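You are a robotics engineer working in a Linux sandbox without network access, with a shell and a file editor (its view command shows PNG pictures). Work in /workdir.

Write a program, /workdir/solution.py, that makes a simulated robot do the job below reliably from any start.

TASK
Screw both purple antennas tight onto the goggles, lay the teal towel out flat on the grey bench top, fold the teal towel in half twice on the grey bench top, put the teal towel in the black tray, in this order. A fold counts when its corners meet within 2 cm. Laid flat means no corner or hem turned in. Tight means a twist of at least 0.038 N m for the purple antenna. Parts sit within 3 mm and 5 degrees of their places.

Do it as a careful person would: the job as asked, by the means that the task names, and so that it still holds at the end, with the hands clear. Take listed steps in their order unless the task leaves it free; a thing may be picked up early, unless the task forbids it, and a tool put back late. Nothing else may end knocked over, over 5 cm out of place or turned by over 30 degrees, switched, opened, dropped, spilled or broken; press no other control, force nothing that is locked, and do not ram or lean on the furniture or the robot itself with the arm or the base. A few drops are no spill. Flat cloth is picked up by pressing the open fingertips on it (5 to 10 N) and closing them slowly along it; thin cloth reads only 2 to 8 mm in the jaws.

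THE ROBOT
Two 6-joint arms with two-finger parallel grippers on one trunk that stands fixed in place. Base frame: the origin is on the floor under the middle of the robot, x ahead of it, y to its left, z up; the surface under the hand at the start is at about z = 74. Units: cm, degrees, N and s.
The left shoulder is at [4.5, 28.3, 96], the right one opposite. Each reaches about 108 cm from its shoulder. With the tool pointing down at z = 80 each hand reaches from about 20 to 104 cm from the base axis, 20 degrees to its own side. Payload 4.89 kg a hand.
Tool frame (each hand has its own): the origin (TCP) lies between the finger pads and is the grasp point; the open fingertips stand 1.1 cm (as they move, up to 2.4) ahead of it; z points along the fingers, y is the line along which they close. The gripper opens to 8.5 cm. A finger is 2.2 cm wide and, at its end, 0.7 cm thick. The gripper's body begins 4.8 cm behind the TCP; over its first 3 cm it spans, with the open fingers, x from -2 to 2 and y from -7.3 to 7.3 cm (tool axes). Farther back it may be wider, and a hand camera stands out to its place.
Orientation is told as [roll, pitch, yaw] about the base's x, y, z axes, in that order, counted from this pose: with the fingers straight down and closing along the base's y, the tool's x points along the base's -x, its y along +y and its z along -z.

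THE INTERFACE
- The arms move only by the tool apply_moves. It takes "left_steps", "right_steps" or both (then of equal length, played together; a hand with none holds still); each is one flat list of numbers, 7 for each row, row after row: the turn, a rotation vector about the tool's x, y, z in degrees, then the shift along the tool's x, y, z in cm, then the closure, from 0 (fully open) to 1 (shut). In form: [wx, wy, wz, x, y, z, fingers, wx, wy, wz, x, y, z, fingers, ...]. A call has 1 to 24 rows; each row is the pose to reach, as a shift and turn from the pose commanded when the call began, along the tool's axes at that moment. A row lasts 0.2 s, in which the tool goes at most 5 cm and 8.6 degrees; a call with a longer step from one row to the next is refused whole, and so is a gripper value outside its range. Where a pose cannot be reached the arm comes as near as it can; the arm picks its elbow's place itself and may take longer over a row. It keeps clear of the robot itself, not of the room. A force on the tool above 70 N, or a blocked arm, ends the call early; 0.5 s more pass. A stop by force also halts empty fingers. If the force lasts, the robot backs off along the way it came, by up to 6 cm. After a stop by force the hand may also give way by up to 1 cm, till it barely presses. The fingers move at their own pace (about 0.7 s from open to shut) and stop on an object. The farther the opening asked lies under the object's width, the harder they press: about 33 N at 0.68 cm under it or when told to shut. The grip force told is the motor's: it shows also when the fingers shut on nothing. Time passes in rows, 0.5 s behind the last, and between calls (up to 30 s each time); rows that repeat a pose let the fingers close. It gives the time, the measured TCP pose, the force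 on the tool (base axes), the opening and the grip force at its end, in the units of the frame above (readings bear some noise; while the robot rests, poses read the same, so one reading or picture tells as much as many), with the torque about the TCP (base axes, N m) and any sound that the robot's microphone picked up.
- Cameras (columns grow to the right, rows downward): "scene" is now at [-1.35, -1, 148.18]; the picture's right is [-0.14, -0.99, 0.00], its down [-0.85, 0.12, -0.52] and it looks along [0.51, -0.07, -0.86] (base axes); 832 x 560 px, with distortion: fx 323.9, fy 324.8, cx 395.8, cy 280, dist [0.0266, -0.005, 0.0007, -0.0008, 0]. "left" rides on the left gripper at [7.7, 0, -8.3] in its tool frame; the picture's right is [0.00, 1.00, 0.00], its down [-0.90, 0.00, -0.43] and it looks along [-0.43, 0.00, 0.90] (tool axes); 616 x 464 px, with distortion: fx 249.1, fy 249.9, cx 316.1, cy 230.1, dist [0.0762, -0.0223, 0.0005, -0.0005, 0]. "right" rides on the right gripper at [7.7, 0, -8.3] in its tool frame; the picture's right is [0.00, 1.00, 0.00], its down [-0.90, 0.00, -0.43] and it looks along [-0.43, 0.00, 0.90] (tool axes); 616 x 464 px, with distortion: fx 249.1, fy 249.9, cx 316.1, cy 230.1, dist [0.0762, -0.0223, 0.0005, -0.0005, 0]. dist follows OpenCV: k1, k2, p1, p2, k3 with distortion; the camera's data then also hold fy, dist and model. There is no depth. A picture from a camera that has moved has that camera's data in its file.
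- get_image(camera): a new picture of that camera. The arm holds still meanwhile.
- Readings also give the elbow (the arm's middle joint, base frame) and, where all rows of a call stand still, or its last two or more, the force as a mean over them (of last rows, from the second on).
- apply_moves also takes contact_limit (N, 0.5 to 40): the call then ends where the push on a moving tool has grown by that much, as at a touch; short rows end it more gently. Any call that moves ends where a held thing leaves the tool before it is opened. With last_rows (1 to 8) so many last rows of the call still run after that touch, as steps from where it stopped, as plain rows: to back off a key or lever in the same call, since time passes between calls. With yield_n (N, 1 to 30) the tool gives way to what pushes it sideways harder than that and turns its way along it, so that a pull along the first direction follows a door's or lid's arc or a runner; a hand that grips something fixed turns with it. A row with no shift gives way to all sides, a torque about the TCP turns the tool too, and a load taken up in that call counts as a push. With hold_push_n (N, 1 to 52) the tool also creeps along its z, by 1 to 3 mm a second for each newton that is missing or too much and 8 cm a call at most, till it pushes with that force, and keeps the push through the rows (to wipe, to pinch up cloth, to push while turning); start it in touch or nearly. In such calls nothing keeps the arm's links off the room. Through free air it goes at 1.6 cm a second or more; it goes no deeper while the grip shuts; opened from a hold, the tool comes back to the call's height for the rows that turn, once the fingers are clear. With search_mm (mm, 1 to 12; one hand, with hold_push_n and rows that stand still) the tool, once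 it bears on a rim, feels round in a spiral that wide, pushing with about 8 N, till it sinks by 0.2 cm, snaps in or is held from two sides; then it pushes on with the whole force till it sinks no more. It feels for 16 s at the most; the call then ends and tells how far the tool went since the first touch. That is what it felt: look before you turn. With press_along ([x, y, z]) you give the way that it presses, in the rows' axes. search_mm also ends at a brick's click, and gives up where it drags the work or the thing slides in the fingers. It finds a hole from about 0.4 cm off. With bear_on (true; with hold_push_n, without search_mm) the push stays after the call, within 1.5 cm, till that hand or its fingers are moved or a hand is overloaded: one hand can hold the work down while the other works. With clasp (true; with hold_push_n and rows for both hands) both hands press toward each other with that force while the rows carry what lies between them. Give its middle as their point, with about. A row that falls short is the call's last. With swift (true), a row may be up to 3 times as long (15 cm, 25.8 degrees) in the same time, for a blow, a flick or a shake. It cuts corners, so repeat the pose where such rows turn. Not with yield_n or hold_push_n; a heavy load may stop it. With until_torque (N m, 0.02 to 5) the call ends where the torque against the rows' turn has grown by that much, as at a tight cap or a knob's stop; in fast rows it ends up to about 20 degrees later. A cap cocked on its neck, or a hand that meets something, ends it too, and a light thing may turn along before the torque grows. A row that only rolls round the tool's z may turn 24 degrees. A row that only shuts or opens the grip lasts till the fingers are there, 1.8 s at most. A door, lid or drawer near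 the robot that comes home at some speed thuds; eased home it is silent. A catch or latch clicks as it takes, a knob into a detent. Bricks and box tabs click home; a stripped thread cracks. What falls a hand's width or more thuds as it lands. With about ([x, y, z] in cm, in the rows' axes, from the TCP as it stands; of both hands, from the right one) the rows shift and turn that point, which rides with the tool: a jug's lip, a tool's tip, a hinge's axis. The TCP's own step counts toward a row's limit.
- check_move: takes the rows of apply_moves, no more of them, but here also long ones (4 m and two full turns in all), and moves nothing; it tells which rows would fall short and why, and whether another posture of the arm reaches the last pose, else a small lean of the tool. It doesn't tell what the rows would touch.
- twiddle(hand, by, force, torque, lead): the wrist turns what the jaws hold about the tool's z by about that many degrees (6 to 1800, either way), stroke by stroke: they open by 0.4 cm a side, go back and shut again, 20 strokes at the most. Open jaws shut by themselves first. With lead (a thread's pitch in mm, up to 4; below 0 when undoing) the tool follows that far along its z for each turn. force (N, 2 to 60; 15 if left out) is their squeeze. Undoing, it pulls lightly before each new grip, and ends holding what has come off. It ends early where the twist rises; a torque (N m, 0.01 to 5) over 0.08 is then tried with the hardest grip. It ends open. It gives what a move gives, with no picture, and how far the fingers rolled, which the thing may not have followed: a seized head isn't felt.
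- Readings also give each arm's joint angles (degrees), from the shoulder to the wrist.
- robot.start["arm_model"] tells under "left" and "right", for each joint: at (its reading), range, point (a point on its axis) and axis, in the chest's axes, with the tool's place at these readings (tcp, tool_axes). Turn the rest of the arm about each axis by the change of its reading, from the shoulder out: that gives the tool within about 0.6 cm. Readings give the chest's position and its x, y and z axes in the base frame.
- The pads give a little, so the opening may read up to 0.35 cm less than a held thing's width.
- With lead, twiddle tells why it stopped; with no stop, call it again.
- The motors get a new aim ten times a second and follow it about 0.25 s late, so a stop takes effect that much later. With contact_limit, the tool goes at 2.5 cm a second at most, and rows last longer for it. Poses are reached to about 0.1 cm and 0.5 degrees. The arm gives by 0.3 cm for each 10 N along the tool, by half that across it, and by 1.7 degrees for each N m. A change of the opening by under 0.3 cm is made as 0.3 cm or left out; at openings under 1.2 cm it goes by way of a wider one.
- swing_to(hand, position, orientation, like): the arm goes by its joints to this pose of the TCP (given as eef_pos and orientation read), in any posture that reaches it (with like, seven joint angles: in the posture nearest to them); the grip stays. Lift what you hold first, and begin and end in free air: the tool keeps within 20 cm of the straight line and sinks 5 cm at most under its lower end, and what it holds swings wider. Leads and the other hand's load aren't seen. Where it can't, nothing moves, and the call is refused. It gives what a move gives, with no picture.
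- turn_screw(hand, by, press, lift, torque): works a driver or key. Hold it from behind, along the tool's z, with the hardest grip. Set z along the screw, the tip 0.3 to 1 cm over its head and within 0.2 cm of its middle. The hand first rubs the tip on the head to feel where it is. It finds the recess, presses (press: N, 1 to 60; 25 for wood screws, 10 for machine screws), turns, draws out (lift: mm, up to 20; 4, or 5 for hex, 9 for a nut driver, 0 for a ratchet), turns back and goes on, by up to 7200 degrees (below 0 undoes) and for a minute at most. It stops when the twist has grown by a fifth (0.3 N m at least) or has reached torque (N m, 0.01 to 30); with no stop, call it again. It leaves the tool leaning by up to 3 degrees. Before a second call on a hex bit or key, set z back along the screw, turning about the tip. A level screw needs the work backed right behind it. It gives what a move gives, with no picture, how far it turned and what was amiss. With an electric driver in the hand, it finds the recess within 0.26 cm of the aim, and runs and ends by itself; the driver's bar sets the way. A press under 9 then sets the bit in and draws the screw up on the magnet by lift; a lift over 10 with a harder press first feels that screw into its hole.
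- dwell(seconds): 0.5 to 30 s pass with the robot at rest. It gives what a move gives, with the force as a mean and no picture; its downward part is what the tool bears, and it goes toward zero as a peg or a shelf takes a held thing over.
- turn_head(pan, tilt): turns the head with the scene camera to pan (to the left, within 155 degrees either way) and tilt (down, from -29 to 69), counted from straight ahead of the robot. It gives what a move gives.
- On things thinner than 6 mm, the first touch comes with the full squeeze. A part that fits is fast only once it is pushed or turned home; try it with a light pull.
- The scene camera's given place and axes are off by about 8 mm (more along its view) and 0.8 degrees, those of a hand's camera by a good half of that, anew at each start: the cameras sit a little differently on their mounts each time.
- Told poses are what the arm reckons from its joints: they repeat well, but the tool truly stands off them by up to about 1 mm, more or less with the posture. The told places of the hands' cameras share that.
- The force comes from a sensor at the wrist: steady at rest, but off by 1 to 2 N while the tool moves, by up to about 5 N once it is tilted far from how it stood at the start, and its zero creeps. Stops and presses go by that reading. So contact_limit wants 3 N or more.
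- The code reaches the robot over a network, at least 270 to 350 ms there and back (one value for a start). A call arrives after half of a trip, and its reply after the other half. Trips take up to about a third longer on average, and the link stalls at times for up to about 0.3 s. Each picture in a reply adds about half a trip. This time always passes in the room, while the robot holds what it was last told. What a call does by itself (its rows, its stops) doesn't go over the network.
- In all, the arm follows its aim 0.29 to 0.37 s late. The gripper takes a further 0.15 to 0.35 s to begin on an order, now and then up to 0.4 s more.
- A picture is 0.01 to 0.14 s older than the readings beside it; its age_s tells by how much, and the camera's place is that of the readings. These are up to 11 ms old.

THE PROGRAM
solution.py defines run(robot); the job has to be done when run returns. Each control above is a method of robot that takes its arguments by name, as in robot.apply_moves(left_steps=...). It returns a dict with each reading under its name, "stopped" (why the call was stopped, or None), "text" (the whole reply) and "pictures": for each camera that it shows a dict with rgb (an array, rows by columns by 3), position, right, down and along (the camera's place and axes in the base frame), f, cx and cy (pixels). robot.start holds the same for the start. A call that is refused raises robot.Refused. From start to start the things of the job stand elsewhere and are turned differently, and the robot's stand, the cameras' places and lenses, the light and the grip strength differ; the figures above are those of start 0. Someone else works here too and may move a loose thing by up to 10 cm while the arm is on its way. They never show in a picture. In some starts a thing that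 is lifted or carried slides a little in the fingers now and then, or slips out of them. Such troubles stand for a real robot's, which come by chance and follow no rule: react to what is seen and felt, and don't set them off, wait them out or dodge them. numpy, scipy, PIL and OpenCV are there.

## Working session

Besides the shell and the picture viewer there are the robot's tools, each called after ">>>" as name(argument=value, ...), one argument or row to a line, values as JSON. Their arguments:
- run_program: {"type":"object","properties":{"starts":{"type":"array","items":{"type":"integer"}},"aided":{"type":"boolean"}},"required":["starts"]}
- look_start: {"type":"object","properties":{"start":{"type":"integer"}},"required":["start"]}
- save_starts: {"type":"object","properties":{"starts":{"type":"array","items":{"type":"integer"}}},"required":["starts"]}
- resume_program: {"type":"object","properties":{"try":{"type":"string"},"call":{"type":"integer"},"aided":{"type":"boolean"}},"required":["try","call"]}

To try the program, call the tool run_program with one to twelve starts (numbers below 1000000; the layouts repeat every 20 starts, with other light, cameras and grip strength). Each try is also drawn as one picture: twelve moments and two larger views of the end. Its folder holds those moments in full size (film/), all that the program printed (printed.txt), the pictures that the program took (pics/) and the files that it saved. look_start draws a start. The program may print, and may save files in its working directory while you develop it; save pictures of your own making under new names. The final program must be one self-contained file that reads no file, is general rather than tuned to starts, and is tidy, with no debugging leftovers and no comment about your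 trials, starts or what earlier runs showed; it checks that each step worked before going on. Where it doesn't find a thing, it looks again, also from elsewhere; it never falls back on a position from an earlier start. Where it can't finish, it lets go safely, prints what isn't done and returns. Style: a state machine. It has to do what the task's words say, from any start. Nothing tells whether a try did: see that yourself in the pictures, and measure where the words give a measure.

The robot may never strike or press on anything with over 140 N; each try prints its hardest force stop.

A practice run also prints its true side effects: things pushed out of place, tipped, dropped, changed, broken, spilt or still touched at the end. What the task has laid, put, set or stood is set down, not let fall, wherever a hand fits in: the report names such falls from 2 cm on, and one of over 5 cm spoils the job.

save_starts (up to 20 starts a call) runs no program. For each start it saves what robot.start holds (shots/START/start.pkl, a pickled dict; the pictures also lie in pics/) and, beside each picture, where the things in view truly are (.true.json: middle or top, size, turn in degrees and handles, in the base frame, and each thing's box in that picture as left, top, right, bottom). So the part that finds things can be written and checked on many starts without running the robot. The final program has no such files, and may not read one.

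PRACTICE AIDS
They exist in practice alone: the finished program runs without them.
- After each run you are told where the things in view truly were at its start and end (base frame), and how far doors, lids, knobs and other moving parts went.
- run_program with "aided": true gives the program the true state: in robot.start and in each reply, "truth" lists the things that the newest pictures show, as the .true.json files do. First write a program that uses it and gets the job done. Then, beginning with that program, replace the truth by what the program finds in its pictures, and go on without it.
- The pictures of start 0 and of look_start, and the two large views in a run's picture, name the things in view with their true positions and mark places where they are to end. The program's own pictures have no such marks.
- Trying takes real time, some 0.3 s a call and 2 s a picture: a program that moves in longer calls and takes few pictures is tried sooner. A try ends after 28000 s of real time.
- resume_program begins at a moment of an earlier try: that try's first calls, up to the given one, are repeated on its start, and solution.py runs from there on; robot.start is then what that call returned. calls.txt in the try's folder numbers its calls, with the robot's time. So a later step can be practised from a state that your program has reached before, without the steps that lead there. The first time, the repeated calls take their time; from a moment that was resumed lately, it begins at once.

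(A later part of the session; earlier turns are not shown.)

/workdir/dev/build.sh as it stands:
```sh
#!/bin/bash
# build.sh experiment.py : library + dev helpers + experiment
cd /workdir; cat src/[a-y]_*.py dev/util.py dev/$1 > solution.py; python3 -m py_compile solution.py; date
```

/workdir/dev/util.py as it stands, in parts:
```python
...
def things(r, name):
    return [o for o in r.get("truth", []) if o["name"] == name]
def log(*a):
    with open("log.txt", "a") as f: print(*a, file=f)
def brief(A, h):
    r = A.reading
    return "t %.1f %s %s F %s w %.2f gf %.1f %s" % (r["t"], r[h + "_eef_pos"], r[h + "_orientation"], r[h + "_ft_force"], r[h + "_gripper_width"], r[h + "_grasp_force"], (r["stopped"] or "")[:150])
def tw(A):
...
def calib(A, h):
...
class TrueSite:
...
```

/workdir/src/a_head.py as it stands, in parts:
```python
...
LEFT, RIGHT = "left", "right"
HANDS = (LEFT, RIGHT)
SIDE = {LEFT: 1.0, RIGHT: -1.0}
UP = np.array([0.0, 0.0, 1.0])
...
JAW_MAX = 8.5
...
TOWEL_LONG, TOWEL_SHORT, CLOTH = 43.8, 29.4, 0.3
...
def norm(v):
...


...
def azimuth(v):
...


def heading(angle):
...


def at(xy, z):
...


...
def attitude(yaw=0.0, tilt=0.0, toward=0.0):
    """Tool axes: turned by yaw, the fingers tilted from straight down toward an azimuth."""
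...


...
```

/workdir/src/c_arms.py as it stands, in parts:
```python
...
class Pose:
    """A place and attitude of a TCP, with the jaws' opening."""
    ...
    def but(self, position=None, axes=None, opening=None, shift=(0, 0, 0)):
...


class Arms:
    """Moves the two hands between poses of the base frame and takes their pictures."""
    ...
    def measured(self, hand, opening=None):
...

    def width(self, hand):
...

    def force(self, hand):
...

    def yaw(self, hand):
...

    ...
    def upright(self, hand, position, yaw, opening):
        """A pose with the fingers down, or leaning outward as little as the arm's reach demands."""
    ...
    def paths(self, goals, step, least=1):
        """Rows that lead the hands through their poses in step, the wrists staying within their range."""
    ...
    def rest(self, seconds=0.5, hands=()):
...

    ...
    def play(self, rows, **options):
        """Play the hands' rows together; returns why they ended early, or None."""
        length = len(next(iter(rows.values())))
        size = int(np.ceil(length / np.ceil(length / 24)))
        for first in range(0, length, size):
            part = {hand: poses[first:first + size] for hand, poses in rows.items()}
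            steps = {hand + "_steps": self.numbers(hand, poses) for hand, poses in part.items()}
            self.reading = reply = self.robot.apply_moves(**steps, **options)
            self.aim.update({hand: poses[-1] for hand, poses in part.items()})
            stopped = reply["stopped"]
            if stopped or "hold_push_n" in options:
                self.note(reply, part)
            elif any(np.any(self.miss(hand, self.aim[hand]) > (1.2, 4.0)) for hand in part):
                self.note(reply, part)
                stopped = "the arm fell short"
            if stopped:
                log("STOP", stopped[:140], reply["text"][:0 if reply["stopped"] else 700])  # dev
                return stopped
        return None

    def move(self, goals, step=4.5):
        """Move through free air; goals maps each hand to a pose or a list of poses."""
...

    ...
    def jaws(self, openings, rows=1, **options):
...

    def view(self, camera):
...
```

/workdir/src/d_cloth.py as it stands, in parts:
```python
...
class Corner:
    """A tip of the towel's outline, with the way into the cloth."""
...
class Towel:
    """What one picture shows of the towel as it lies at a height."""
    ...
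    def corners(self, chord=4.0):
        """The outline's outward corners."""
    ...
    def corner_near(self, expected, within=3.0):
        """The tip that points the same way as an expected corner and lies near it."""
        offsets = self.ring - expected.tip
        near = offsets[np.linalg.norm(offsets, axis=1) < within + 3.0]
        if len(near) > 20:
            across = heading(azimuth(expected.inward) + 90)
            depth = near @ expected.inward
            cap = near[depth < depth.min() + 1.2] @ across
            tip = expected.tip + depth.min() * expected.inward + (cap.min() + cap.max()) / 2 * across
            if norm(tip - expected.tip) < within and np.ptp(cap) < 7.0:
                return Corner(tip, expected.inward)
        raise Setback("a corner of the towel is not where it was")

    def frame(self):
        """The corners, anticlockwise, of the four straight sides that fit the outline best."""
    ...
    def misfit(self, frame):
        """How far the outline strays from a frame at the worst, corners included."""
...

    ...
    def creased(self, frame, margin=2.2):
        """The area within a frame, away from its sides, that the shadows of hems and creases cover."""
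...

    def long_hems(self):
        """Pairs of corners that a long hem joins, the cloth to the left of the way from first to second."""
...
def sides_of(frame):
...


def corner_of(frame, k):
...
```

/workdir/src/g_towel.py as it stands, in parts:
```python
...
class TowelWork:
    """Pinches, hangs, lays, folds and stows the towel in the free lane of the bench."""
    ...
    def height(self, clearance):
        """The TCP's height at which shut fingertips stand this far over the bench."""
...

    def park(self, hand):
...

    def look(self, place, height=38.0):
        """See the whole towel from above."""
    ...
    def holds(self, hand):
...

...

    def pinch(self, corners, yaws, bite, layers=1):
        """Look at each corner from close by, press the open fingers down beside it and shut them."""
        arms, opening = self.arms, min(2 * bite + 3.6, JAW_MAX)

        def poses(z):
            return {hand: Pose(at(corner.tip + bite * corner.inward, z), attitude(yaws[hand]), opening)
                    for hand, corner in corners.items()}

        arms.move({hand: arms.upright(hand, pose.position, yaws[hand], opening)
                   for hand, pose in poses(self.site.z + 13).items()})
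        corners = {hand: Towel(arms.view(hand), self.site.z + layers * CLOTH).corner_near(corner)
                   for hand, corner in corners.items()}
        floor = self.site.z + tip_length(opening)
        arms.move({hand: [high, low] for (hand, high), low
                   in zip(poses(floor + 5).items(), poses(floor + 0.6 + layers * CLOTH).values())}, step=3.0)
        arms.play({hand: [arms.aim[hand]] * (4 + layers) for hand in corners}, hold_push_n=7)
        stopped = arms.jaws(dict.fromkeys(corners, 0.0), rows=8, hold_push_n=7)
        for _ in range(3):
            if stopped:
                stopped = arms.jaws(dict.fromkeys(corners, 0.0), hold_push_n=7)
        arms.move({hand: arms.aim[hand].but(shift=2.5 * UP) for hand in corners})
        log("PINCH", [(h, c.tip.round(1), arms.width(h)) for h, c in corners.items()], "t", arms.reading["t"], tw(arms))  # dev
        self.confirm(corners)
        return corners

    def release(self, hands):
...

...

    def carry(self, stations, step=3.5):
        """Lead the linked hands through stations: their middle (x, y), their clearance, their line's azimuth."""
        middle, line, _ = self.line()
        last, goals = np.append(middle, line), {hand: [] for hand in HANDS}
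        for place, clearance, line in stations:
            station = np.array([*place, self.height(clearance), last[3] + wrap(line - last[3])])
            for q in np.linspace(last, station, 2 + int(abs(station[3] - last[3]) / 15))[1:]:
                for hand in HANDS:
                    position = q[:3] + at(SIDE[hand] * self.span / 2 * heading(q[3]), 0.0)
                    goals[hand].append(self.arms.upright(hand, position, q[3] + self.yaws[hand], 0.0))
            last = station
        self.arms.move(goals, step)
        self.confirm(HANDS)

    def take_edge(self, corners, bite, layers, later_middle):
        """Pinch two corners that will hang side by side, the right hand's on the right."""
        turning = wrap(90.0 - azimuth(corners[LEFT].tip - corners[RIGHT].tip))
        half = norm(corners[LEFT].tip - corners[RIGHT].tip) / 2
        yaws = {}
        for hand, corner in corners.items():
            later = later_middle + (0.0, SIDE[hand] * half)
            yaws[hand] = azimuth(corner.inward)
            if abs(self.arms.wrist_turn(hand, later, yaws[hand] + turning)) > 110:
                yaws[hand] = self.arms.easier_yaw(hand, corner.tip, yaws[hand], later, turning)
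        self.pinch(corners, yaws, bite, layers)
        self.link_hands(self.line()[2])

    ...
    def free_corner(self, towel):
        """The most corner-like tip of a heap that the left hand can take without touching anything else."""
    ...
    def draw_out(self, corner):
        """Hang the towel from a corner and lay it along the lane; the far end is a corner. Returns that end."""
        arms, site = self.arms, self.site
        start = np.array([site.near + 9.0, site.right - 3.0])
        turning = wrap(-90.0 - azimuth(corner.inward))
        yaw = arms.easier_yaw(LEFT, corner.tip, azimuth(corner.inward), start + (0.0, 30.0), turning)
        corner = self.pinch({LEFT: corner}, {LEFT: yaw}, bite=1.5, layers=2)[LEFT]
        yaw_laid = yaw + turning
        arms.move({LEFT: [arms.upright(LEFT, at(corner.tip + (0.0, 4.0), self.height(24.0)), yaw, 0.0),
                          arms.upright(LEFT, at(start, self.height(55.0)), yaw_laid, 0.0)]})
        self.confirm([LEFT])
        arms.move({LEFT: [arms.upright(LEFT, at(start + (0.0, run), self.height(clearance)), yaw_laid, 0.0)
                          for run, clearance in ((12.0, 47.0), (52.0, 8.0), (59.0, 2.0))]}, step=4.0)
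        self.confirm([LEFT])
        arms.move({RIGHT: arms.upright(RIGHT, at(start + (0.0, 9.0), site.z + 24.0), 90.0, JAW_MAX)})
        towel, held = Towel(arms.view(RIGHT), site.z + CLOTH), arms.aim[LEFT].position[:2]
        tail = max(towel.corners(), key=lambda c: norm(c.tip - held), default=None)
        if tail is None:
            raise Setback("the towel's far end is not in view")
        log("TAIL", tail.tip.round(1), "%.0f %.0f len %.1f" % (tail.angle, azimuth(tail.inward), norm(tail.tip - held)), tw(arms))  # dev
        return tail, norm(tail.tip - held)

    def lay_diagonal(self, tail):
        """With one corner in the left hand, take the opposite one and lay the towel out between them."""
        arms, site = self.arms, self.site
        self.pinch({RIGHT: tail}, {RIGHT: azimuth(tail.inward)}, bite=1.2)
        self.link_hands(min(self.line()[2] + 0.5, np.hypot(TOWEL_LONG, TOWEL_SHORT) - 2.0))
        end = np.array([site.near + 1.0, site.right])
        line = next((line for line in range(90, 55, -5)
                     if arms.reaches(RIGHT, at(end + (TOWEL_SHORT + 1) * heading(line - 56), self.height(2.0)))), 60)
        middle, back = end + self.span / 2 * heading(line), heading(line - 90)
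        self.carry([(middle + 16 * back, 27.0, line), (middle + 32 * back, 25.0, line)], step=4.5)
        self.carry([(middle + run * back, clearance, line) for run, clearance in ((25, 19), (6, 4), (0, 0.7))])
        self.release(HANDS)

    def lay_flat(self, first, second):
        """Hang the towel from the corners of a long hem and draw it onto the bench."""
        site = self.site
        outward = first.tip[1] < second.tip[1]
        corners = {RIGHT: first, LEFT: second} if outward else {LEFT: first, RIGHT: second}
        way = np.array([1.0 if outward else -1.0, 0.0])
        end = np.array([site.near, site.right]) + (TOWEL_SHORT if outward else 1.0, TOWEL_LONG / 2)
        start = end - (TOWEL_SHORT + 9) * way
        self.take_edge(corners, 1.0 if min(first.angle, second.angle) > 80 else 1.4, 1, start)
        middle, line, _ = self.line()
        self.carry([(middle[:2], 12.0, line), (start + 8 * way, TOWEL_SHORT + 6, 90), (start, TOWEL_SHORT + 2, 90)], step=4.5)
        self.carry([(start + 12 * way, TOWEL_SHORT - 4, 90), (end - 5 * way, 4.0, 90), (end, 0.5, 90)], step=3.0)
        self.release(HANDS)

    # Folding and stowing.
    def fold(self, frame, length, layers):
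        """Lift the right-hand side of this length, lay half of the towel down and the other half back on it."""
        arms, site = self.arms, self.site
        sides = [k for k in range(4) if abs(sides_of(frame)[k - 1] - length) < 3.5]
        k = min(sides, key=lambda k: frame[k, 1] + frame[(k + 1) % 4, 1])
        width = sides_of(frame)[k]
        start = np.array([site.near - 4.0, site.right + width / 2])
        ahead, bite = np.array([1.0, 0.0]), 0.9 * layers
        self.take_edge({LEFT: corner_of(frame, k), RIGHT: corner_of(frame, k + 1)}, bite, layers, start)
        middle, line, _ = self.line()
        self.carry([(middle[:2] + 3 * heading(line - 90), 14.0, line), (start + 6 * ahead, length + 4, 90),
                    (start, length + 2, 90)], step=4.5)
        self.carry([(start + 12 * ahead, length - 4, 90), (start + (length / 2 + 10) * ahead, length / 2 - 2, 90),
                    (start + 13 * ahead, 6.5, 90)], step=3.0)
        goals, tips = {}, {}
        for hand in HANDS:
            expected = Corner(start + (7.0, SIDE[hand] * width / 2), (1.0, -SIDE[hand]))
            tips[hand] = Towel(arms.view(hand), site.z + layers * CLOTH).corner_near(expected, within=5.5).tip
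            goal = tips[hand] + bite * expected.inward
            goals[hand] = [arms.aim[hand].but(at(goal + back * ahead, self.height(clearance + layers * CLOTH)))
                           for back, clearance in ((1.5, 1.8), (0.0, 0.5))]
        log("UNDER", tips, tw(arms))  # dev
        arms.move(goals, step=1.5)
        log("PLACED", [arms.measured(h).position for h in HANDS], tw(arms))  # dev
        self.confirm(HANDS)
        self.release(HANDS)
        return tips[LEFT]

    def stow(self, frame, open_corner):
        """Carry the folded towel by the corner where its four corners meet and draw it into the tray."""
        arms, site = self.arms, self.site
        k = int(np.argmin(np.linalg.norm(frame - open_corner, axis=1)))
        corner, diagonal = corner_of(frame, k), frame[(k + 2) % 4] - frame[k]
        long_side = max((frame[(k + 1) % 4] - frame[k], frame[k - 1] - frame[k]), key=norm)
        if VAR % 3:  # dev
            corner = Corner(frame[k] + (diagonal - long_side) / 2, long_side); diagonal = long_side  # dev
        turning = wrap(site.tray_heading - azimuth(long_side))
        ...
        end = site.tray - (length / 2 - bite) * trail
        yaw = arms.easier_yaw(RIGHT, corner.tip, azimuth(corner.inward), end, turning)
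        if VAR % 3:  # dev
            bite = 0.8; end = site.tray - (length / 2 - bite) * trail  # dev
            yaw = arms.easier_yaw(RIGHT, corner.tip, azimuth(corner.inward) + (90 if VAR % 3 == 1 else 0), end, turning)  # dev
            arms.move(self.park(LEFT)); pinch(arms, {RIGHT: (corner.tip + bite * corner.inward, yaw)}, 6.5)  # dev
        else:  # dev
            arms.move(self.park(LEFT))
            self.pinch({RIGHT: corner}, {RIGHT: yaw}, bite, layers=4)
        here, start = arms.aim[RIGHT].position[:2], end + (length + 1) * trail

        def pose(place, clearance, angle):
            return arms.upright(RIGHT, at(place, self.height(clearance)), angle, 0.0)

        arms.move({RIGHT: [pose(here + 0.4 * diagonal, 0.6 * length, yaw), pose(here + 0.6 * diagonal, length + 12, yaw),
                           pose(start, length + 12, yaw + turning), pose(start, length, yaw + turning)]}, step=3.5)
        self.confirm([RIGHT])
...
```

View /workdir/v/a.png

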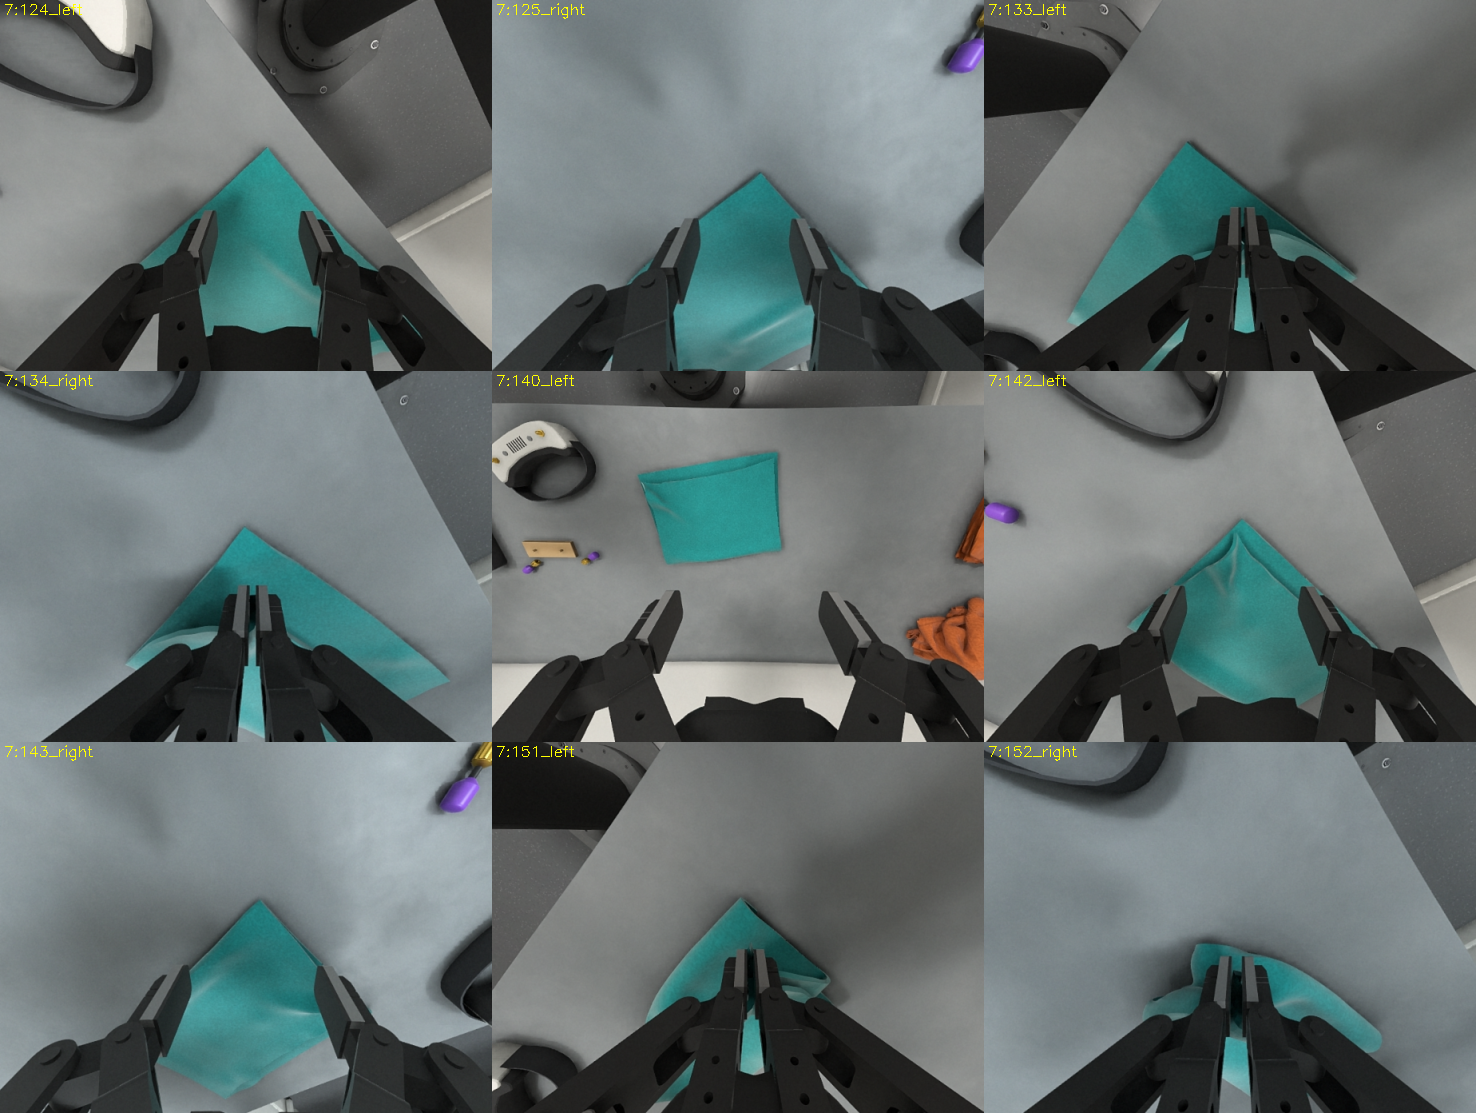

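```bash
cd /workdir && python3 - <<'E'
import re
p='src/g_towel.py'; s=open(p).read()
s=s.replace('''        stopped = arms.jaws(dict.fromkeys(corners, 0.0), rows=8, hold_push_n=7)
        for _ in range(3):
            if stopped:
                stopped = arms.jaws(dict.fromkeys(corners, 0.0), hold_push_n=7)
        arms.move({hand: arms.aim[hand].but(shift=2.5 * UP) for hand in corners})
''','''        for _ in range(5):
            for hand in corners:
                arms.aim[hand].opening = min(arms.width(hand), opening)
            if not arms.jaws(dict.fromkeys(corners, 0.0), rows=2 + int(max(map(arms.width, corners))), hold_push_n=7):
                break
            log("   ", [brief(arms, h)[:110] for h in corners])  # dev
        for _ in range(3):
            if not arms.play({hand: [arms.aim[hand].but(shift=rise * UP, opening=0.0) for rise in (1.0, 2.5)]
                              for hand in corners}):
                break
''')
s=s.replace('''    def carry(self, stations, step=3.5):''','''    def tauten(self, length):
        """Part the hands until the hem between them is straight."""
        arms = self.arms
        middle, line, span = self.line()
        rec = []  # dev
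        for self.span in np.arange(span, length + 0.6, 0.4):  # dev
            self.carry([(middle[:2], middle[2] - self.height(0), line)]); arms.rest(0.5)  # dev
            pull = (arms.force(RIGHT) - arms.force(LEFT))[:2] @ heading(line) / 2  # dev
            c = tw(arms)[0]; cl, cr = (min(c, key=lambda p: norm(np.array(p) - arms.aim[h].position)) for h in HANDS)  # dev
            rec.append("%.1f:%.1f(%.1f)" % (self.span, pull, norm(np.array(cl) - cr)))  # dev
            if len(rec) == 1: zero = pull  # dev
            if pull - zero > 2.5: break  # dev
        log("TAUT", *rec, [arms.width(h) for h in HANDS])  # dev
        self.span -= 0.3

    def carry(self, stations, step=3.5, lean=0.0):''')
s=s.replace('''                    goals[hand].append(self.arms.upright(hand, position, q[3] + self.yaws[hand], 0.0))
''','''                    goals[hand].append(self.arms.upright(hand, position, q[3] + self.yaws[hand], 0.0))
                    if lean: goals[hand][-1].axes = attitude(q[3] + self.yaws[hand], lean, q[3] + 90)  # dev
''')
s=s.replace('''        self.take_edge(corners, 1.0 if min(first.angle, second.angle) > 80 else 1.4, 1, start)
        middle, line, _ = self.line()
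        self.carry([(middle[:2], 12.0, line), (start + 8 * way, TOWEL_SHORT + 6, 90), (start, TOWEL_SHORT + 2, 90)], step=4.5)
        self.carry([(start + 12 * way, TOWEL_SHORT - 4, 90), (end - 5 * way, 4.0, 90), (end, 0.5, 90)], step=3.0)
        self.release(HANDS)
''','''        self.take_edge(corners, 1, start)
        middle, line, _ = self.line()
        self.carry([(middle[:2], 12.0, line), (start + 8 * way, TOWEL_SHORT + 6, 90), (start, TOWEL_SHORT + 2, 90)], step=4.5)
        self.tauten(TOWEL_LONG)
        self.carry([(start + 12 * way, TOWEL_SHORT - 4, 90), (end - 5 * way, 4.0, 90), (end, 0.5, 90)], step=3.0)
        log("LAID", [self.arms.measured(h).position for h in HANDS], tw(self.arms))  # dev
        self.release(HANDS)
''')
s=s.replace("def take_edge(self, corners, bite, layers, later_middle):","def take_edge(self, corners, layers, later_middle):")
s=s.replace("        self.pinch(corners, yaws, bite, layers)\n        self.link_hands","        self.pinch(corners, yaws, layers)\n        self.link_hands")
s=s.replace('''    def pinch(self, corners, yaws, bite, layers=1):
        """Look at each corner from close by, press the open fingers down beside it and shut them."""
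        arms, opening = self.arms, min(2 * bite + 3.6, JAW_MAX)
''','''    def pinch(self, corners, yaws, layers, bite=None):
        """Look at each corner from close by, press the open fingers down beside it and shut them."""
        arms = self.arms
        bites = {hand: bite or (BITE * layers if corner.angle > 75 else 1.8) for hand, corner in corners.items()}
        opening = min(2 * (bite or BITE * layers) + 3.8, JAW_MAX)
''')
s=s.replace("Pose(at(corner.tip + bite * corner.inward, z), attitude(yaws[hand]), opening)","Pose(at(corner.tip + bites[hand] * corner.inward, z), attitude(yaws[hand]), opening)")
s=s.replace("self.pinch({LEFT: corner}, {LEFT: yaw}, bite=1.5, layers=2)","self.pinch({LEFT: corner}, {LEFT: yaw}, 2, bite=1.5)")
s=s.replace("self.pinch({RIGHT: tail}, {RIGHT: azimuth(tail.inward)}, bite=1.2)","self.pinch({RIGHT: tail}, {RIGHT: azimuth(tail.inward)}, 1, bite=1.2)")
s=s.replace("self.pinch({RIGHT: corner}, {RIGHT: yaw}, bite, layers=4)","self.pinch({RIGHT: corner}, {RIGHT: yaw}, 4, bite)")
a=s.index("        ahead, bite = np.array([1.0, 0.0])"); b=s.index("    def stow(")
s=s[:a]+'''        ahead = np.array([1.0, 0.0])
        self.take_edge({LEFT: corner_of(frame, k), RIGHT: corner_of(frame, k + 1)}, layers, start)
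        middle, line, _ = self.line()
        self.carry([(middle[:2] + 3 * heading(line - 90), 14.0, line), (start + 6 * ahead, length + 4, 90)], step=4.5)
        self.carry([(start, length + 2, 90)], lean=LEAN)
        self.tauten(TOWEL_SHORT if layers == 1 else width)
        log(" hang", start, tw(arms))  # dev
        self.carry([(start + 8 * ahead, length - 5, 90)], step=3.0, lean=LEAN)
        log(" touch", tw(arms))  # dev
        self.carry([(start + (length / 2 + 9) * ahead, length / 2 - 3, 90)], step=3.0, lean=LEAN / 2)
        log(" turn", tw(arms))  # dev
        self.carry([(start + 17 * ahead, 8.5, 90)], step=3.0)
        tips = {}
        for hand in HANDS:
            expected = Corner(start + (8.0, SIDE[hand] * width / 2), (1.0, -SIDE[hand]))
            tips[hand] = Towel(arms.view(hand), site.z + layers * CLOTH).corner_near(expected, within=9.0).tip
        log("UNDER", tips, tw(arms))  # dev
        line = azimuth(tips[LEFT] - tips[RIGHT])
        end, back = (tips[LEFT] + tips[RIGHT]) / 2, heading(line - 90)
        end = end + (0.3 if layers == 1 else 0.8) * back
        self.carry([(end + 4 * back, 5.0, line), (end + 1.2 * back, 1.8 + layers * CLOTH, line),
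                    (end, 0.5 + layers * CLOTH, line)], step=1.5)
        log("PLACED", [arms.measured(h).position for h in HANDS], tw(arms))  # dev
        self.release(HANDS)
        return tips[LEFT]

'''+s[b:]
open(p,'w').write(s)
p='src/c_arms.py'; s=open(p).read()
s=s.replace('''log("STOP", stopped[:140], reply["text"][:0 if reply["stopped"] else 700])''','''log("STOP", stopped[:140], reply["text"][:0 if "left the tool" in stopped else 900].replace("\\n", " | "))''')
open(p,'w').write(s)
p='src/d_cloth.py'; s=open(p).read()
s=s.replace("return Corner(tip, expected.inward)","return Corner(tip, expected.inward, expected.angle)")
open(p,'w').write(s)
E
cat > dev/e10.py <<'E'
def run(robot):
    global VAR, BITE, LEAN
    A = Arms(robot); s0 = robot.start
    gg = things(s0, "video goggles")[0]["centre"]; VAR = int(abs(gg[0] * 10 + gg[1] * 10)) % 12
    BITE = (0.6, 0.9)[VAR % 2]; LEAN = (0, 30)[VAR // 2 % 2]
    site = TrueSite(s0); site.near = max(site.near, 37.0); W = TowelWork(A, site); log("variant", VAR, "bite", BITE, "lean", LEAN, "stow", VAR % 3, site.near, site.right)
    calib(A, LEFT); calib(A, RIGHT)
    place = np.array(things(s0, "teal towel")[0]["centre"][:2]); stage = 0; lays = 0; fails = 0
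    for it in range(10):
        try:
            if A.reading["t"] > 330 and stage == 0: print("slow"); return
            t = W.look(place); f = t.frame(); sd = np.sort(sides_of(f)); place = np.array([site.near + 15, site.right + 22])
            log("STATE", stage, "t %.0f" % A.reading["t"], "sides", sides_of(f).round(1), "misfit %.1f creased %.1f area %.0f" % (t.misfit(f), t.creased(f), t.area), [round(h[0], 2) for h in t.long_hems()])
            if stage == 1: oc = W.fold(f, TOWEL_SHORT, 2); stage = 2; continue
            if stage == 2:
                W.stow(f, oc); A.move({RIGHT: A.upright(RIGHT, at(site.tray, 100), 0, 8.5)}); A.view(RIGHT); log("END", tw(A)); print("done", VAR); return
            flat = sd[0] > 28.3 and sd[2] > 42.3 and t.misfit(f) < 1.3 and t.creased(f) < 2
            if flat or (lays >= 2 and t.area > 1200): W.fold(f, TOWEL_LONG, 1); stage = 1; continue
            if t.area > 1100:
                k = max(range(4), key=lambda k: sides_of(f)[k])
                W.lay_flat(corner_of(f, k), corner_of(f, k + 1)); lays += 1; continue
            hems = [h for h in t.long_hems() if h[0] > 0.6]
            if hems:
                best = max(hems, key=lambda h: h[0] - 0.01 * (abs(h[1].angle - 90) + abs(h[2].angle - 90)))
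                W.lay_flat(best[1], best[2]); lays += 1; continue
            c = W.free_corner(t)
            for k in range(3):
                c, n = W.draw_out(c)
                if n > 48: break
                W.release([LEFT]); A.move(W.park(RIGHT))
            W.lay_diagonal(c)
        except Setback as e:
            log("SETBACK", e, brief(A, LEFT), brief(A, RIGHT)); A.view("scene"); fails += 1
            if fails > 1 or stage: print("setback", stage, str(e)[:40]); return
            hs = [h for h in HANDS if W.holds(h)]
            if hs: A.play(A.paths({h: A.upright(h, at(A.aim[h].position, 78), A.yaw(h), 0) for h in hs}, 4))
            A.jaws(dict.fromkeys(HANDS, 5)); A.play(A.paths({h: A.aim[h].but(at(A.aim[h].position, 95)) for h in HANDS}, 4))
E
dev/build.sh e10.py; python3 - <<'E'
import json,glob
for s in range(20):
    t=json.load(open(glob.glob(f'/workdir/shots/{s}/pics/*scene*.true.json')[0]))
    t=t if isinstance(t,list) else t.get('things',t)
    g=[o for o in t if o['name']=='video goggles'][0]['centre']; print(s,int(abs(g[0]*10+g[1]*10))%12,end=' | ')
E
```

```text
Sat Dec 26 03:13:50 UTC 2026
0 8 | 1 5 | 2 4 | 3 5 | 4 4 | 5 4 | 6 3 | 7 11 | 8 7 | 9 9 | 10 5 | 11 11 | 12 10 | 13 11 | 14 1 | 15 10 | 16 1 | 17 2 | 18 4 | 19 10 | 
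```

>>> run_program(
  starts=[0,1,2,4,6,7,8,9,12,14,17,19],
  aided=true,
)

```text
start 0: the program ran to its end; ended at 349 s after 160 calls; force stops 0; side effects: pit towel is still touched; picture: runs/011_start0/film.png
truly, at the start (base frame, cm): video goggles middle [31.5, -10.3, 76.6], turned 123.0 degrees; purple antenna middle [56.8, -22.8, 74.8], turned 45.0 degrees; purple antenna middle [51.7, -28.4, 74.8], turned 152.0 degrees; teal towel middle [47.5, 4.2, 76.1], its own corners [[45.8, 6.1, 74.3], [38.9, -5.5, 74.7], [64.9, 5.4, 74.3], [40.1, 15.3, 75.2]], 32% lying open; grey bench top top [54.9, 26.0, 74.0], turned -90.0 degrees; black tray top [38.9, -41.8, 74.4], turned -90.0 degrees; antenna holder middle [48.9, -19.0, 74.9], turned -90.0 degrees; black tray middle [38.9, -41.8, 75.7], turned -90.0 degrees
truly, at the end (base frame, cm): video goggles middle [31.5, -10.3, 76.6], turned 123.0 degrees; purple antenna middle [56.8, -22.8, 74.8], turned 45.0 degrees; purple antenna middle [51.7, -28.5, 74.8], turned 152.0 degrees; teal towel middle [42.5, -40.7, 76.8], its own corners [[45.0, -43.2, 74.7], [32.2, -44.6, 75.4], [30.9, -44.2, 74.7], [33.0, -39.9, 74.7]], 21% lying open; grey bench top top [54.9, 26.0, 74.0], turned -90.0 degrees; black tray top [38.9, -41.8, 74.4], turned -90.0 degrees; black tray middle [38.9, -41.8, 75.7], turned -90.0 degrees; antenna holder middle [48.9, -19.0, 74.9], turned -90.0 degrees
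setback 2 a move was stopped: the arm fell short

start 1: the program ran to its end; ended at 369 s after 158 calls; force stops 0; side effects: none; picture: runs/011_start1/film.png
truly, at the start (base frame, cm): video goggles middle [41.7, -35.2, 76.6], turned 88.0 degrees; purple antenna middle [50.4, -43.4, 74.8], turned 168.0 degrees; purple antenna middle [33.3, -27.5, 74.8], turned -95.0 degrees; teal towel middle [51.1, -10.5, 76.5], its own corners [[49.5, -8.0, 74.3], [43.7, -19.6, 74.9], [57.8, -6.9, 74.3], [43.0, 0.7, 74.3]], 24% lying open; grey bench top top [59.9, 11.0, 74.0], turned -90.0 degrees; black tray top [43.9, -56.8, 74.4], turned -90.0 degrees; antenna holder middle [53.9, -34.0, 74.9], turned -90.0 degrees; black tray middle [43.9, -56.8, 75.7], turned -90.0 degrees
truly, at the end (base frame, cm): video goggles middle [41.7, -35.2, 76.6], turned 88.0 degrees; purple antenna middle [50.4, -43.4, 74.8], turned 168.0 degrees; purple antenna middle [33.3, -27.5, 74.8], turned -95.0 degrees; teal towel middle [43.9, -56.0, 76.2], its own corners [[32.4, -58.1, 75.1], [32.8, -62.9, 74.7], [33.6, -56.9, 74.7], [32.6, -59.3, 75.7]], 25% lying open; grey bench top top [59.9, 11.0, 74.0], turned -90.0 degrees; black tray top [43.9, -56.8, 74.4], turned -90.0 degrees; black tray middle [43.9, -56.8, 75.7], turned -90.0 degrees; folded orange t-shirt middle [44.3, 73.2, 77.1], turned -89.0 degrees; antenna holder middle [53.9, -34.0, 74.9], turned -90.0 degrees; folded orange t-shirt middle [45.2, 73.7, 75.0], turned -91.0 degrees
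done 5

start 2: the program ran to its end; ended at 402 s after 176 calls; force stops 0; side effects: pit towel is still touched; picture: runs/011_start2/film.png
truly, at the start (base frame, cm): video goggles middle [49.7, -9.7, 76.6], turned -178.0 degrees; purple antenna middle [64.6, -17.9, 74.8], turned 125.0 degrees; purple antenna middle [64.9, -11.2, 75.5], turned -130.0 degrees; teal towel middle [53.7, 11.9, 76.6], its own corners [[51.4, 15.5, 74.3], [46.9, 2.2, 74.9], [61.7, 16.2, 74.9], [45.5, 23.1, 74.3]], 24% lying open; grey bench top top [69.9, 31.0, 74.0], turned -90.0 degrees; black tray top [53.9, -36.8, 74.4], turned -90.0 degrees; black tray middle [53.9, -36.8, 75.7], turned -90.0 degrees; antenna holder middle [62.3, -10.2, 74.9], turned -90.0 degrees
truly, at the end (base frame, cm): video goggles middle [49.7, -9.7, 76.6], turned -178.0 degrees; purple antenna middle [64.6, -17.9, 74.8], turned 125.0 degrees; purple antenna middle [64.9, -11.2, 75.5], turned -130.0 degrees; teal towel middle [53.2, 16.7, 76.9], its own corners [[52.6, 26.6, 83.6], [44.2, 26.1, 74.3], [39.5, 25.7, 74.3], [52.2, 27.0, 83.5]], 32% lying open; grey bench top top [69.9, 31.0, 74.0], turned -90.0 degrees; antenna holder middle [62.3, -10.2, 74.9], turned -90.0 degrees; black tray middle [53.9, -36.8, 75.7], turned -90.0 degrees
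setback 1 a corner of the towel is not where it wa

start 4: the program ran to its end; ended at 332 s after 148 calls; force stops 1, the hardest at 70 N; side effects: pit towel is still touched; picture: runs/011_start4/film.png
truly, at the start (base frame, cm): video goggles middle [49.9, -23.1, 76.6], turned -72.0 degrees; purple antenna middle [71.1, -24.3, 74.8], turned -41.0 degrees; purple antenna middle [69.8, -29.9, 74.8], turned -108.0 degrees; teal towel middle [56.0, -4.2, 76.3], its own corners [[54.9, -2.5, 74.3], [50.1, -14.2, 74.3], [65.8, 0.5, 74.3], [46.8, 5.4, 74.3]], 26% lying open; grey bench top top [69.9, 16.0, 74.0], turned -90.0 degrees; black tray top [53.9, -51.8, 74.4], turned -90.0 degrees; black tray middle [53.9, -51.8, 75.7], turned -90.0 degrees; antenna holder middle [63.9, -29.0, 74.9], turned -90.0 degrees
truly, at the end (base frame, cm): video goggles middle [49.9, -23.1, 76.6], turned -72.0 degrees; purple antenna middle [71.1, -24.3, 74.8], turned -41.0 degrees; purple antenna middle [69.8, -29.9, 74.8], turned -108.0 degrees; teal towel middle [49.9, 1.5, 76.7], its own corners [[41.8, 12.9, 74.3], [52.8, 15.6, 84.4], [45.7, -12.3, 74.3], [36.2, 5.7, 74.3]], 36% lying open; grey bench top top [69.9, 16.0, 74.0], turned -90.0 degrees; antenna holder middle [63.9, -29.0, 74.9], turned -90.0 degrees
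setback 1 a corner of the towel is not where it wa

start 6: the program ran to its end; ended at 413 s after 185 calls; force stops 0; side effects: pit towel is still touched; picture: runs/011_start6/film.png
truly, at the start (base frame, cm): video goggles middle [35.1, -13.2, 76.6], turned -1.0 degrees; purple antenna middle [56.4, -17.9, 74.8], turned -121.0 degrees; purple antenna middle [54.5, -13.9, 74.8], turned -132.0 degrees; teal towel middle [47.1, 2.4, 76.3], its own corners [[46.2, 4.3, 74.3], [39.3, -5.7, 74.6], [57.4, -4.8, 77.1], [40.4, 15.1, 74.3]], 24% lying open; grey bench top top [54.9, 26.0, 74.0], turned -90.0 degrees; black tray top [38.9, -41.8, 74.4], turned -90.0 degrees; antenna holder middle [48.9, -19.0, 74.9], turned -90.0 degrees; black tray middle [38.9, -41.8, 75.7], turned -90.0 degrees
truly, at the end (base frame, cm): video goggles middle [35.1, -13.2, 76.6], turned -1.0 degrees; purple antenna middle [56.6, -20.3, 74.8], turned 72.0 degrees; purple antenna middle [54.8, -18.4, 74.8], turned -69.0 degrees; teal towel middle [49.3, -31.1, 76.5], its own corners [[51.1, -31.4, 74.7], [30.9, -48.4, 80.2], [53.7, -38.3, 74.3], [56.6, -11.8, 77.1]], 45% lying open; grey bench top top [54.9, 26.0, 74.0], turned -90.0 degrees; black tray middle [38.9, -41.8, 75.7], turned -90.0 degrees; antenna holder middle [48.9, -19.0, 74.9], turned -90.0 degrees
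setback 2 a move was stopped: the arm fell short

start 7: the program ran to its end; ended at 332 s after 149 calls; force stops 1, the hardest at 70 N; side effects: none; picture: runs/011_start7/film.png
truly, at the start (base frame, cm): video goggles middle [40.3, -16.4, 76.6], turned -66.0 degrees; purple antenna middle [61.2, -15.4, 74.8], turned -148.0 degrees; purple antenna middle [63.6, -30.1, 74.8], turned 36.0 degrees; teal towel middle [56.4, -2.0, 76.4], its own corners [[54.9, 0.9, 74.3], [48.9, -10.9, 75.0], [63.9, -0.2, 74.3], [48.6, 9.6, 74.3]], 24% lying open; grey bench top top [64.9, 21.0, 74.0], turned -90.0 degrees; black tray top [48.9, -46.8, 74.4], turned -90.0 degrees; antenna holder middle [58.9, -24.0, 74.9], turned -90.0 degrees; black tray middle [48.9, -46.8, 75.7], turned -90.0 degrees
truly, at the end (base frame, cm): video goggles middle [40.3, -16.4, 76.6], turned -66.0 degrees; purple antenna middle [61.2, -15.4, 74.8], turned -148.0 degrees; purple antenna middle [63.6, -30.1, 74.8], turned 36.0 degrees; teal towel middle [50.2, -45.5, 76.2], its own corners [[37.3, -50.3, 74.7], [56.7, -49.0, 74.7], [40.4, -53.7, 75.0], [39.2, -52.0, 75.4]], 26% lying open; grey bench top top [64.9, 21.0, 74.0], turned -90.0 degrees; black tray top [48.9, -46.8, 74.4], turned -90.0 degrees; black tray middle [48.9, -46.8, 75.7], turned -90.0 degrees; antenna holder middle [58.9, -24.0, 74.9], turned -90.0 degrees; folded orange t-shirt middle [49.4, 83.2, 77.1], turned -89.0 degrees
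done 11

start 8: the program ran to its end; ended at 417 s after 183 calls; force stops 0; side effects: none; picture: runs/011_start8/film.png
truly, at the start (base frame, cm): video goggles middle [43.9, -14.4, 76.6], turned 91.0 degrees; purple antenna middle [68.0, -19.1, 74.8], turned -11.0 degrees; purple antenna middle [59.5, -23.6, 75.4], turned 4.0 degrees; teal towel middle [51.7, 3.7, 76.6], its own corners [[50.4, 6.2, 74.3], [44.9, -5.7, 74.4], [57.4, -6.0, 78.8], [44.0, 16.4, 74.3]], 24% lying open; grey bench top top [64.9, 26.0, 74.0], turned -90.0 degrees; black tray top [48.9, -41.8, 74.4], turned -90.0 degrees; black tray middle [48.9, -41.8, 75.7], turned -90.0 degrees; antenna holder middle [60.7, -17.4, 74.9], turned -88.0 degrees
truly, at the end (base frame, cm): video goggles middle [43.9, -14.4, 76.6], turned 91.0 degrees; purple antenna middle [68.0, -19.1, 74.8], turned -11.0 degrees; purple antenna middle [59.5, -23.6, 75.4], turned 4.0 degrees; teal towel middle [48.6, -40.6, 75.9], its own corners [[38.2, -51.5, 74.7], [37.3, -47.7, 75.1], [37.4, -46.4, 76.4], [55.4, -34.1, 77.4]], 29% lying open; grey bench top top [64.9, 26.0, 74.0], turned -90.0 degrees; black tray top [48.9, -41.8, 74.4], turned -90.0 degrees; black tray middle [48.9, -41.8, 75.7], turned -90.0 degrees; antenna holder middle [60.7, -17.4, 74.9], turned -88.0 degrees
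done 7

start 9: the program ran to its end; ended at 368 s after 162 calls; force stops 0; side effects: none; picture: runs/011_start9/film.png
truly, at the start (base frame, cm): video goggles middle [41.3, -12.8, 76.6], turned 125.0 degrees; purple antenna middle [65.5, -11.7, 74.8], turned -101.0 degrees; purple antenna middle [65.2, -23.1, 74.8], turned -47.0 degrees; teal towel middle [59.8, 7.8, 76.5], its own corners [[59.6, 10.8, 74.3], [50.8, 0.2, 74.6], [67.2, 10.9, 75.0], [56.1, 22.1, 74.3]], 24% lying open; grey bench top top [64.9, 26.0, 74.0], turned -90.0 degrees; black tray top [48.9, -41.8, 74.4], turned -90.0 degrees; antenna holder middle [58.9, -19.0, 74.9], turned -90.0 degrees; black tray middle [48.9, -41.8, 75.7], turned -90.0 degrees
truly, at the end (base frame, cm): video goggles middle [41.3, -12.8, 76.6], turned 125.0 degrees; purple antenna middle [65.5, -11.7, 74.8], turned -101.0 degrees; purple antenna middle [65.2, -23.1, 74.8], turned -47.0 degrees; teal towel middle [49.4, -41.4, 76.2], its own corners [[37.1, -49.2, 74.7], [38.5, -49.2, 75.6], [36.2, -49.3, 75.3], [50.0, -33.6, 74.7]], 30% lying open; grey bench top top [64.9, 26.0, 74.0], turned -90.0 degrees; black tray top [48.9, -41.8, 74.4], turned -90.0 degrees; black tray middle [48.9, -41.8, 75.7], turned -90.0 degrees; antenna holder middle [58.9, -19.0, 74.9], turned -90.0 degrees
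done 9

start 12: the program ran to its end; ended at 378 s after 135 calls; force stops 0; side effects: none; picture: runs/011_start12/film.png
truly, at the start (base frame, cm): video goggles middle [30.9, -9.5, 76.6], turned 79.0 degrees; purple antenna middle [51.4, -3.9, 74.8], turned 28.0 degrees; purple antenna middle [52.3, -22.7, 74.8], turned -109.0 degrees; teal towel middle [51.4, 15.7, 76.4], its own corners [[50.3, 19.3, 74.3], [42.4, 7.8, 74.6], [59.1, 18.6, 75.6], [47.8, 30.5, 74.3]], 26% lying open; grey bench top top [54.9, 31.0, 74.0], turned -90.0 degrees; black tray top [38.9, -36.8, 74.4], turned -90.0 degrees; antenna holder middle [48.9, -14.0, 74.9], turned -90.0 degrees; black tray middle [38.9, -36.8, 75.7], turned -90.0 degrees
truly, at the end (base frame, cm): video goggles middle [30.9, -9.5, 76.6], turned 79.0 degrees; purple antenna middle [51.4, -3.9, 74.8], turned 28.0 degrees; purple antenna middle [52.3, -22.7, 74.8], turned -109.0 degrees; teal towel middle [42.4, 32.7, 75.3], its own corners [[51.3, 35.1, 76.1], [38.6, 59.3, 75.1], [35.8, 18.7, 74.3], [37.5, 10.6, 74.3]], 38% lying open; grey bench top top [54.9, 31.0, 74.0], turned -90.0 degrees; black tray top [38.9, -36.8, 74.4], turned -90.0 degrees; antenna holder middle [48.9, -14.0, 74.9], turned -90.0 degrees; folded orange t-shirt middle [39.4, 93.2, 77.1], turned -89.0 degrees; folded orange t-shirt middle [40.2, 93.7, 75.0], turned -91.0 degrees
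slow

start 14: the program ran to its end; ended at 139 s after 51 calls; force stops 0; side effects: pit towel is still touched; picture: runs/011_start14/film.png
truly, at the start (base frame, cm): video goggles middle [49.6, -26.7, 76.6], turned 130.0 degrees; purple antenna middle [78.3, -28.1, 74.8], turned -80.0 degrees; purple antenna middle [61.1, -37.1, 74.8], turned 40.0 degrees; teal towel middle [68.0, -9.2, 76.5], its own corners [[66.9, -6.7, 74.3], [59.9, -17.9, 74.6], [77.8, -15.8, 74.9], [61.5, 3.0, 74.3]], 26% lying open; grey bench top top [74.9, 11.0, 74.0], turned -90.0 degrees; black tray top [58.9, -56.8, 74.4], turned -90.0 degrees; antenna holder middle [68.9, -34.0, 74.9], turned -90.0 degrees; black tray middle [58.9, -56.8, 75.7], turned -90.0 degrees
truly, at the end (base frame, cm): video goggles middle [49.6, -26.7, 76.6], turned 130.0 degrees; purple antenna middle [61.1, -37.1, 74.8], turned 40.0 degrees; teal towel middle [46.5, 4.2, 80.8], its own corners [[51.0, -11.4, 77.0], [42.4, -9.6, 101.1], [64.0, 6.0, 75.2], [47.8, 28.5, 74.8]], 41% lying open; grey bench top top [74.9, 11.0, 74.0], turned -90.0 degrees; black tray top [58.9, -56.8, 74.4], turned -90.0 degrees; antenna holder middle [68.9, -34.0, 74.9], turned -90.0 degrees
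setback 0 a move was stopped: stopped in row 8 (le

start 17: the program ran to its end; ended at 314 s after 148 calls; force stops 2, the hardest at 70 N; side effects: none; picture: runs/011_start17/film.png
truly, at the start (base frame, cm): video goggles middle [35.4, -25.6, 76.6], turned 1.0 degrees; purple antenna middle [46.6, -14.6, 74.8], turned 60.0 degrees; purple antenna middle [57.6, -21.0, 74.8], turned 7.0 degrees; teal towel middle [53.0, -1.1, 76.6], its own corners [[52.4, 1.2, 74.3], [44.0, -9.0, 74.7], [60.8, -0.2, 75.3], [49.3, 14.2, 74.3]], 25% lying open; grey bench top top [59.9, 21.0, 74.0], turned -90.0 degrees; black tray top [43.9, -46.8, 74.4], turned -90.0 degrees; antenna holder middle [53.9, -24.0, 74.9], turned -90.0 degrees; black tray middle [43.9, -46.8, 75.7], turned -90.0 degrees
truly, at the end (base frame, cm): video goggles middle [35.4, -25.6, 76.6], turned 1.0 degrees; purple antenna middle [46.6, -14.6, 74.8], turned 60.0 degrees; purple antenna middle [57.6, -21.0, 74.8], turned 7.0 degrees; teal towel middle [42.9, -46.9, 75.8], its own corners [[32.0, -51.6, 76.8], [33.1, -49.3, 74.7], [34.6, -52.4, 74.7], [31.5, -51.7, 76.1]], 25% lying open; grey bench top top [59.9, 21.0, 74.0], turned -90.0 degrees; black tray top [43.9, -46.8, 74.4], turned -90.0 degrees; black tray middle [43.9, -46.8, 75.7], turned -90.0 degrees; antenna holder middle [53.9, -24.0, 74.9], turned -90.0 degrees; folded orange t-shirt middle [44.3, 83.2, 77.1], turned -89.0 degrees; folded orange t-shirt middle [45.2, 83.7, 75.0], turned -91.0 degrees
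done 2

start 19: the program ran to its end; ended at 330 s after 147 calls; force stops 0; side effects: none; picture: runs/011_start19/film.png
truly, at the start (base frame, cm): video goggles middle [55.5, -4.1, 76.6], turned 6.0 degrees; purple antenna middle [47.3, -15.0, 74.8], turned -129.0 degrees; purple antenna middle [76.9, -23.5, 74.8], turned -114.0 degrees; teal towel middle [61.7, 16.2, 76.4], its own corners [[60.7, 19.0, 74.3], [54.9, 6.8, 74.7], [67.4, 7.8, 78.3], [57.8, 31.1, 74.3]], 23% lying open; grey bench top top [74.9, 31.0, 74.0], turned -90.0 degrees; black tray top [58.9, -36.8, 74.4], turned -90.0 degrees; antenna holder middle [68.9, -14.0, 74.9], turned -90.0 degrees; black tray middle [58.9, -36.8, 75.7], turned -90.0 degrees
truly, at the end (base frame, cm): video goggles middle [55.5, -4.1, 76.6], turned 6.0 degrees; purple antenna middle [47.3, -15.0, 74.8], turned -129.0 degrees; teal towel middle [60.3, 34.1, 74.3], its own corners [[44.6, 13.2, 74.8], [73.9, 12.2, 74.6], [76.0, 54.5, 74.6], [51.9, 54.0, 74.3]], 97% lying open; grey bench top top [74.9, 31.0, 74.0], turned -90.0 degrees; antenna holder middle [68.9, -14.0, 74.9], turned -90.0 degrees; folded orange t-shirt middle [59.3, 93.2, 77.1], turned -89.0 degrees; orange club t-shirt middle [92.7, 92.1, 77.5], its own corners (two of the hem, then the upper outer ends) [[84.7, 92.5, 74.2], [92.3, 94.3, 74.1], [94.4, 82.2, 74.1], [86.7, 99.3, 74.3]], the middle of its top edge [101.9, 86.8, 74.2], 17% lying open; folded orange t-shirt middle [60.2, 93.7, 75.0], turned -91.0 degrees
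slow
```

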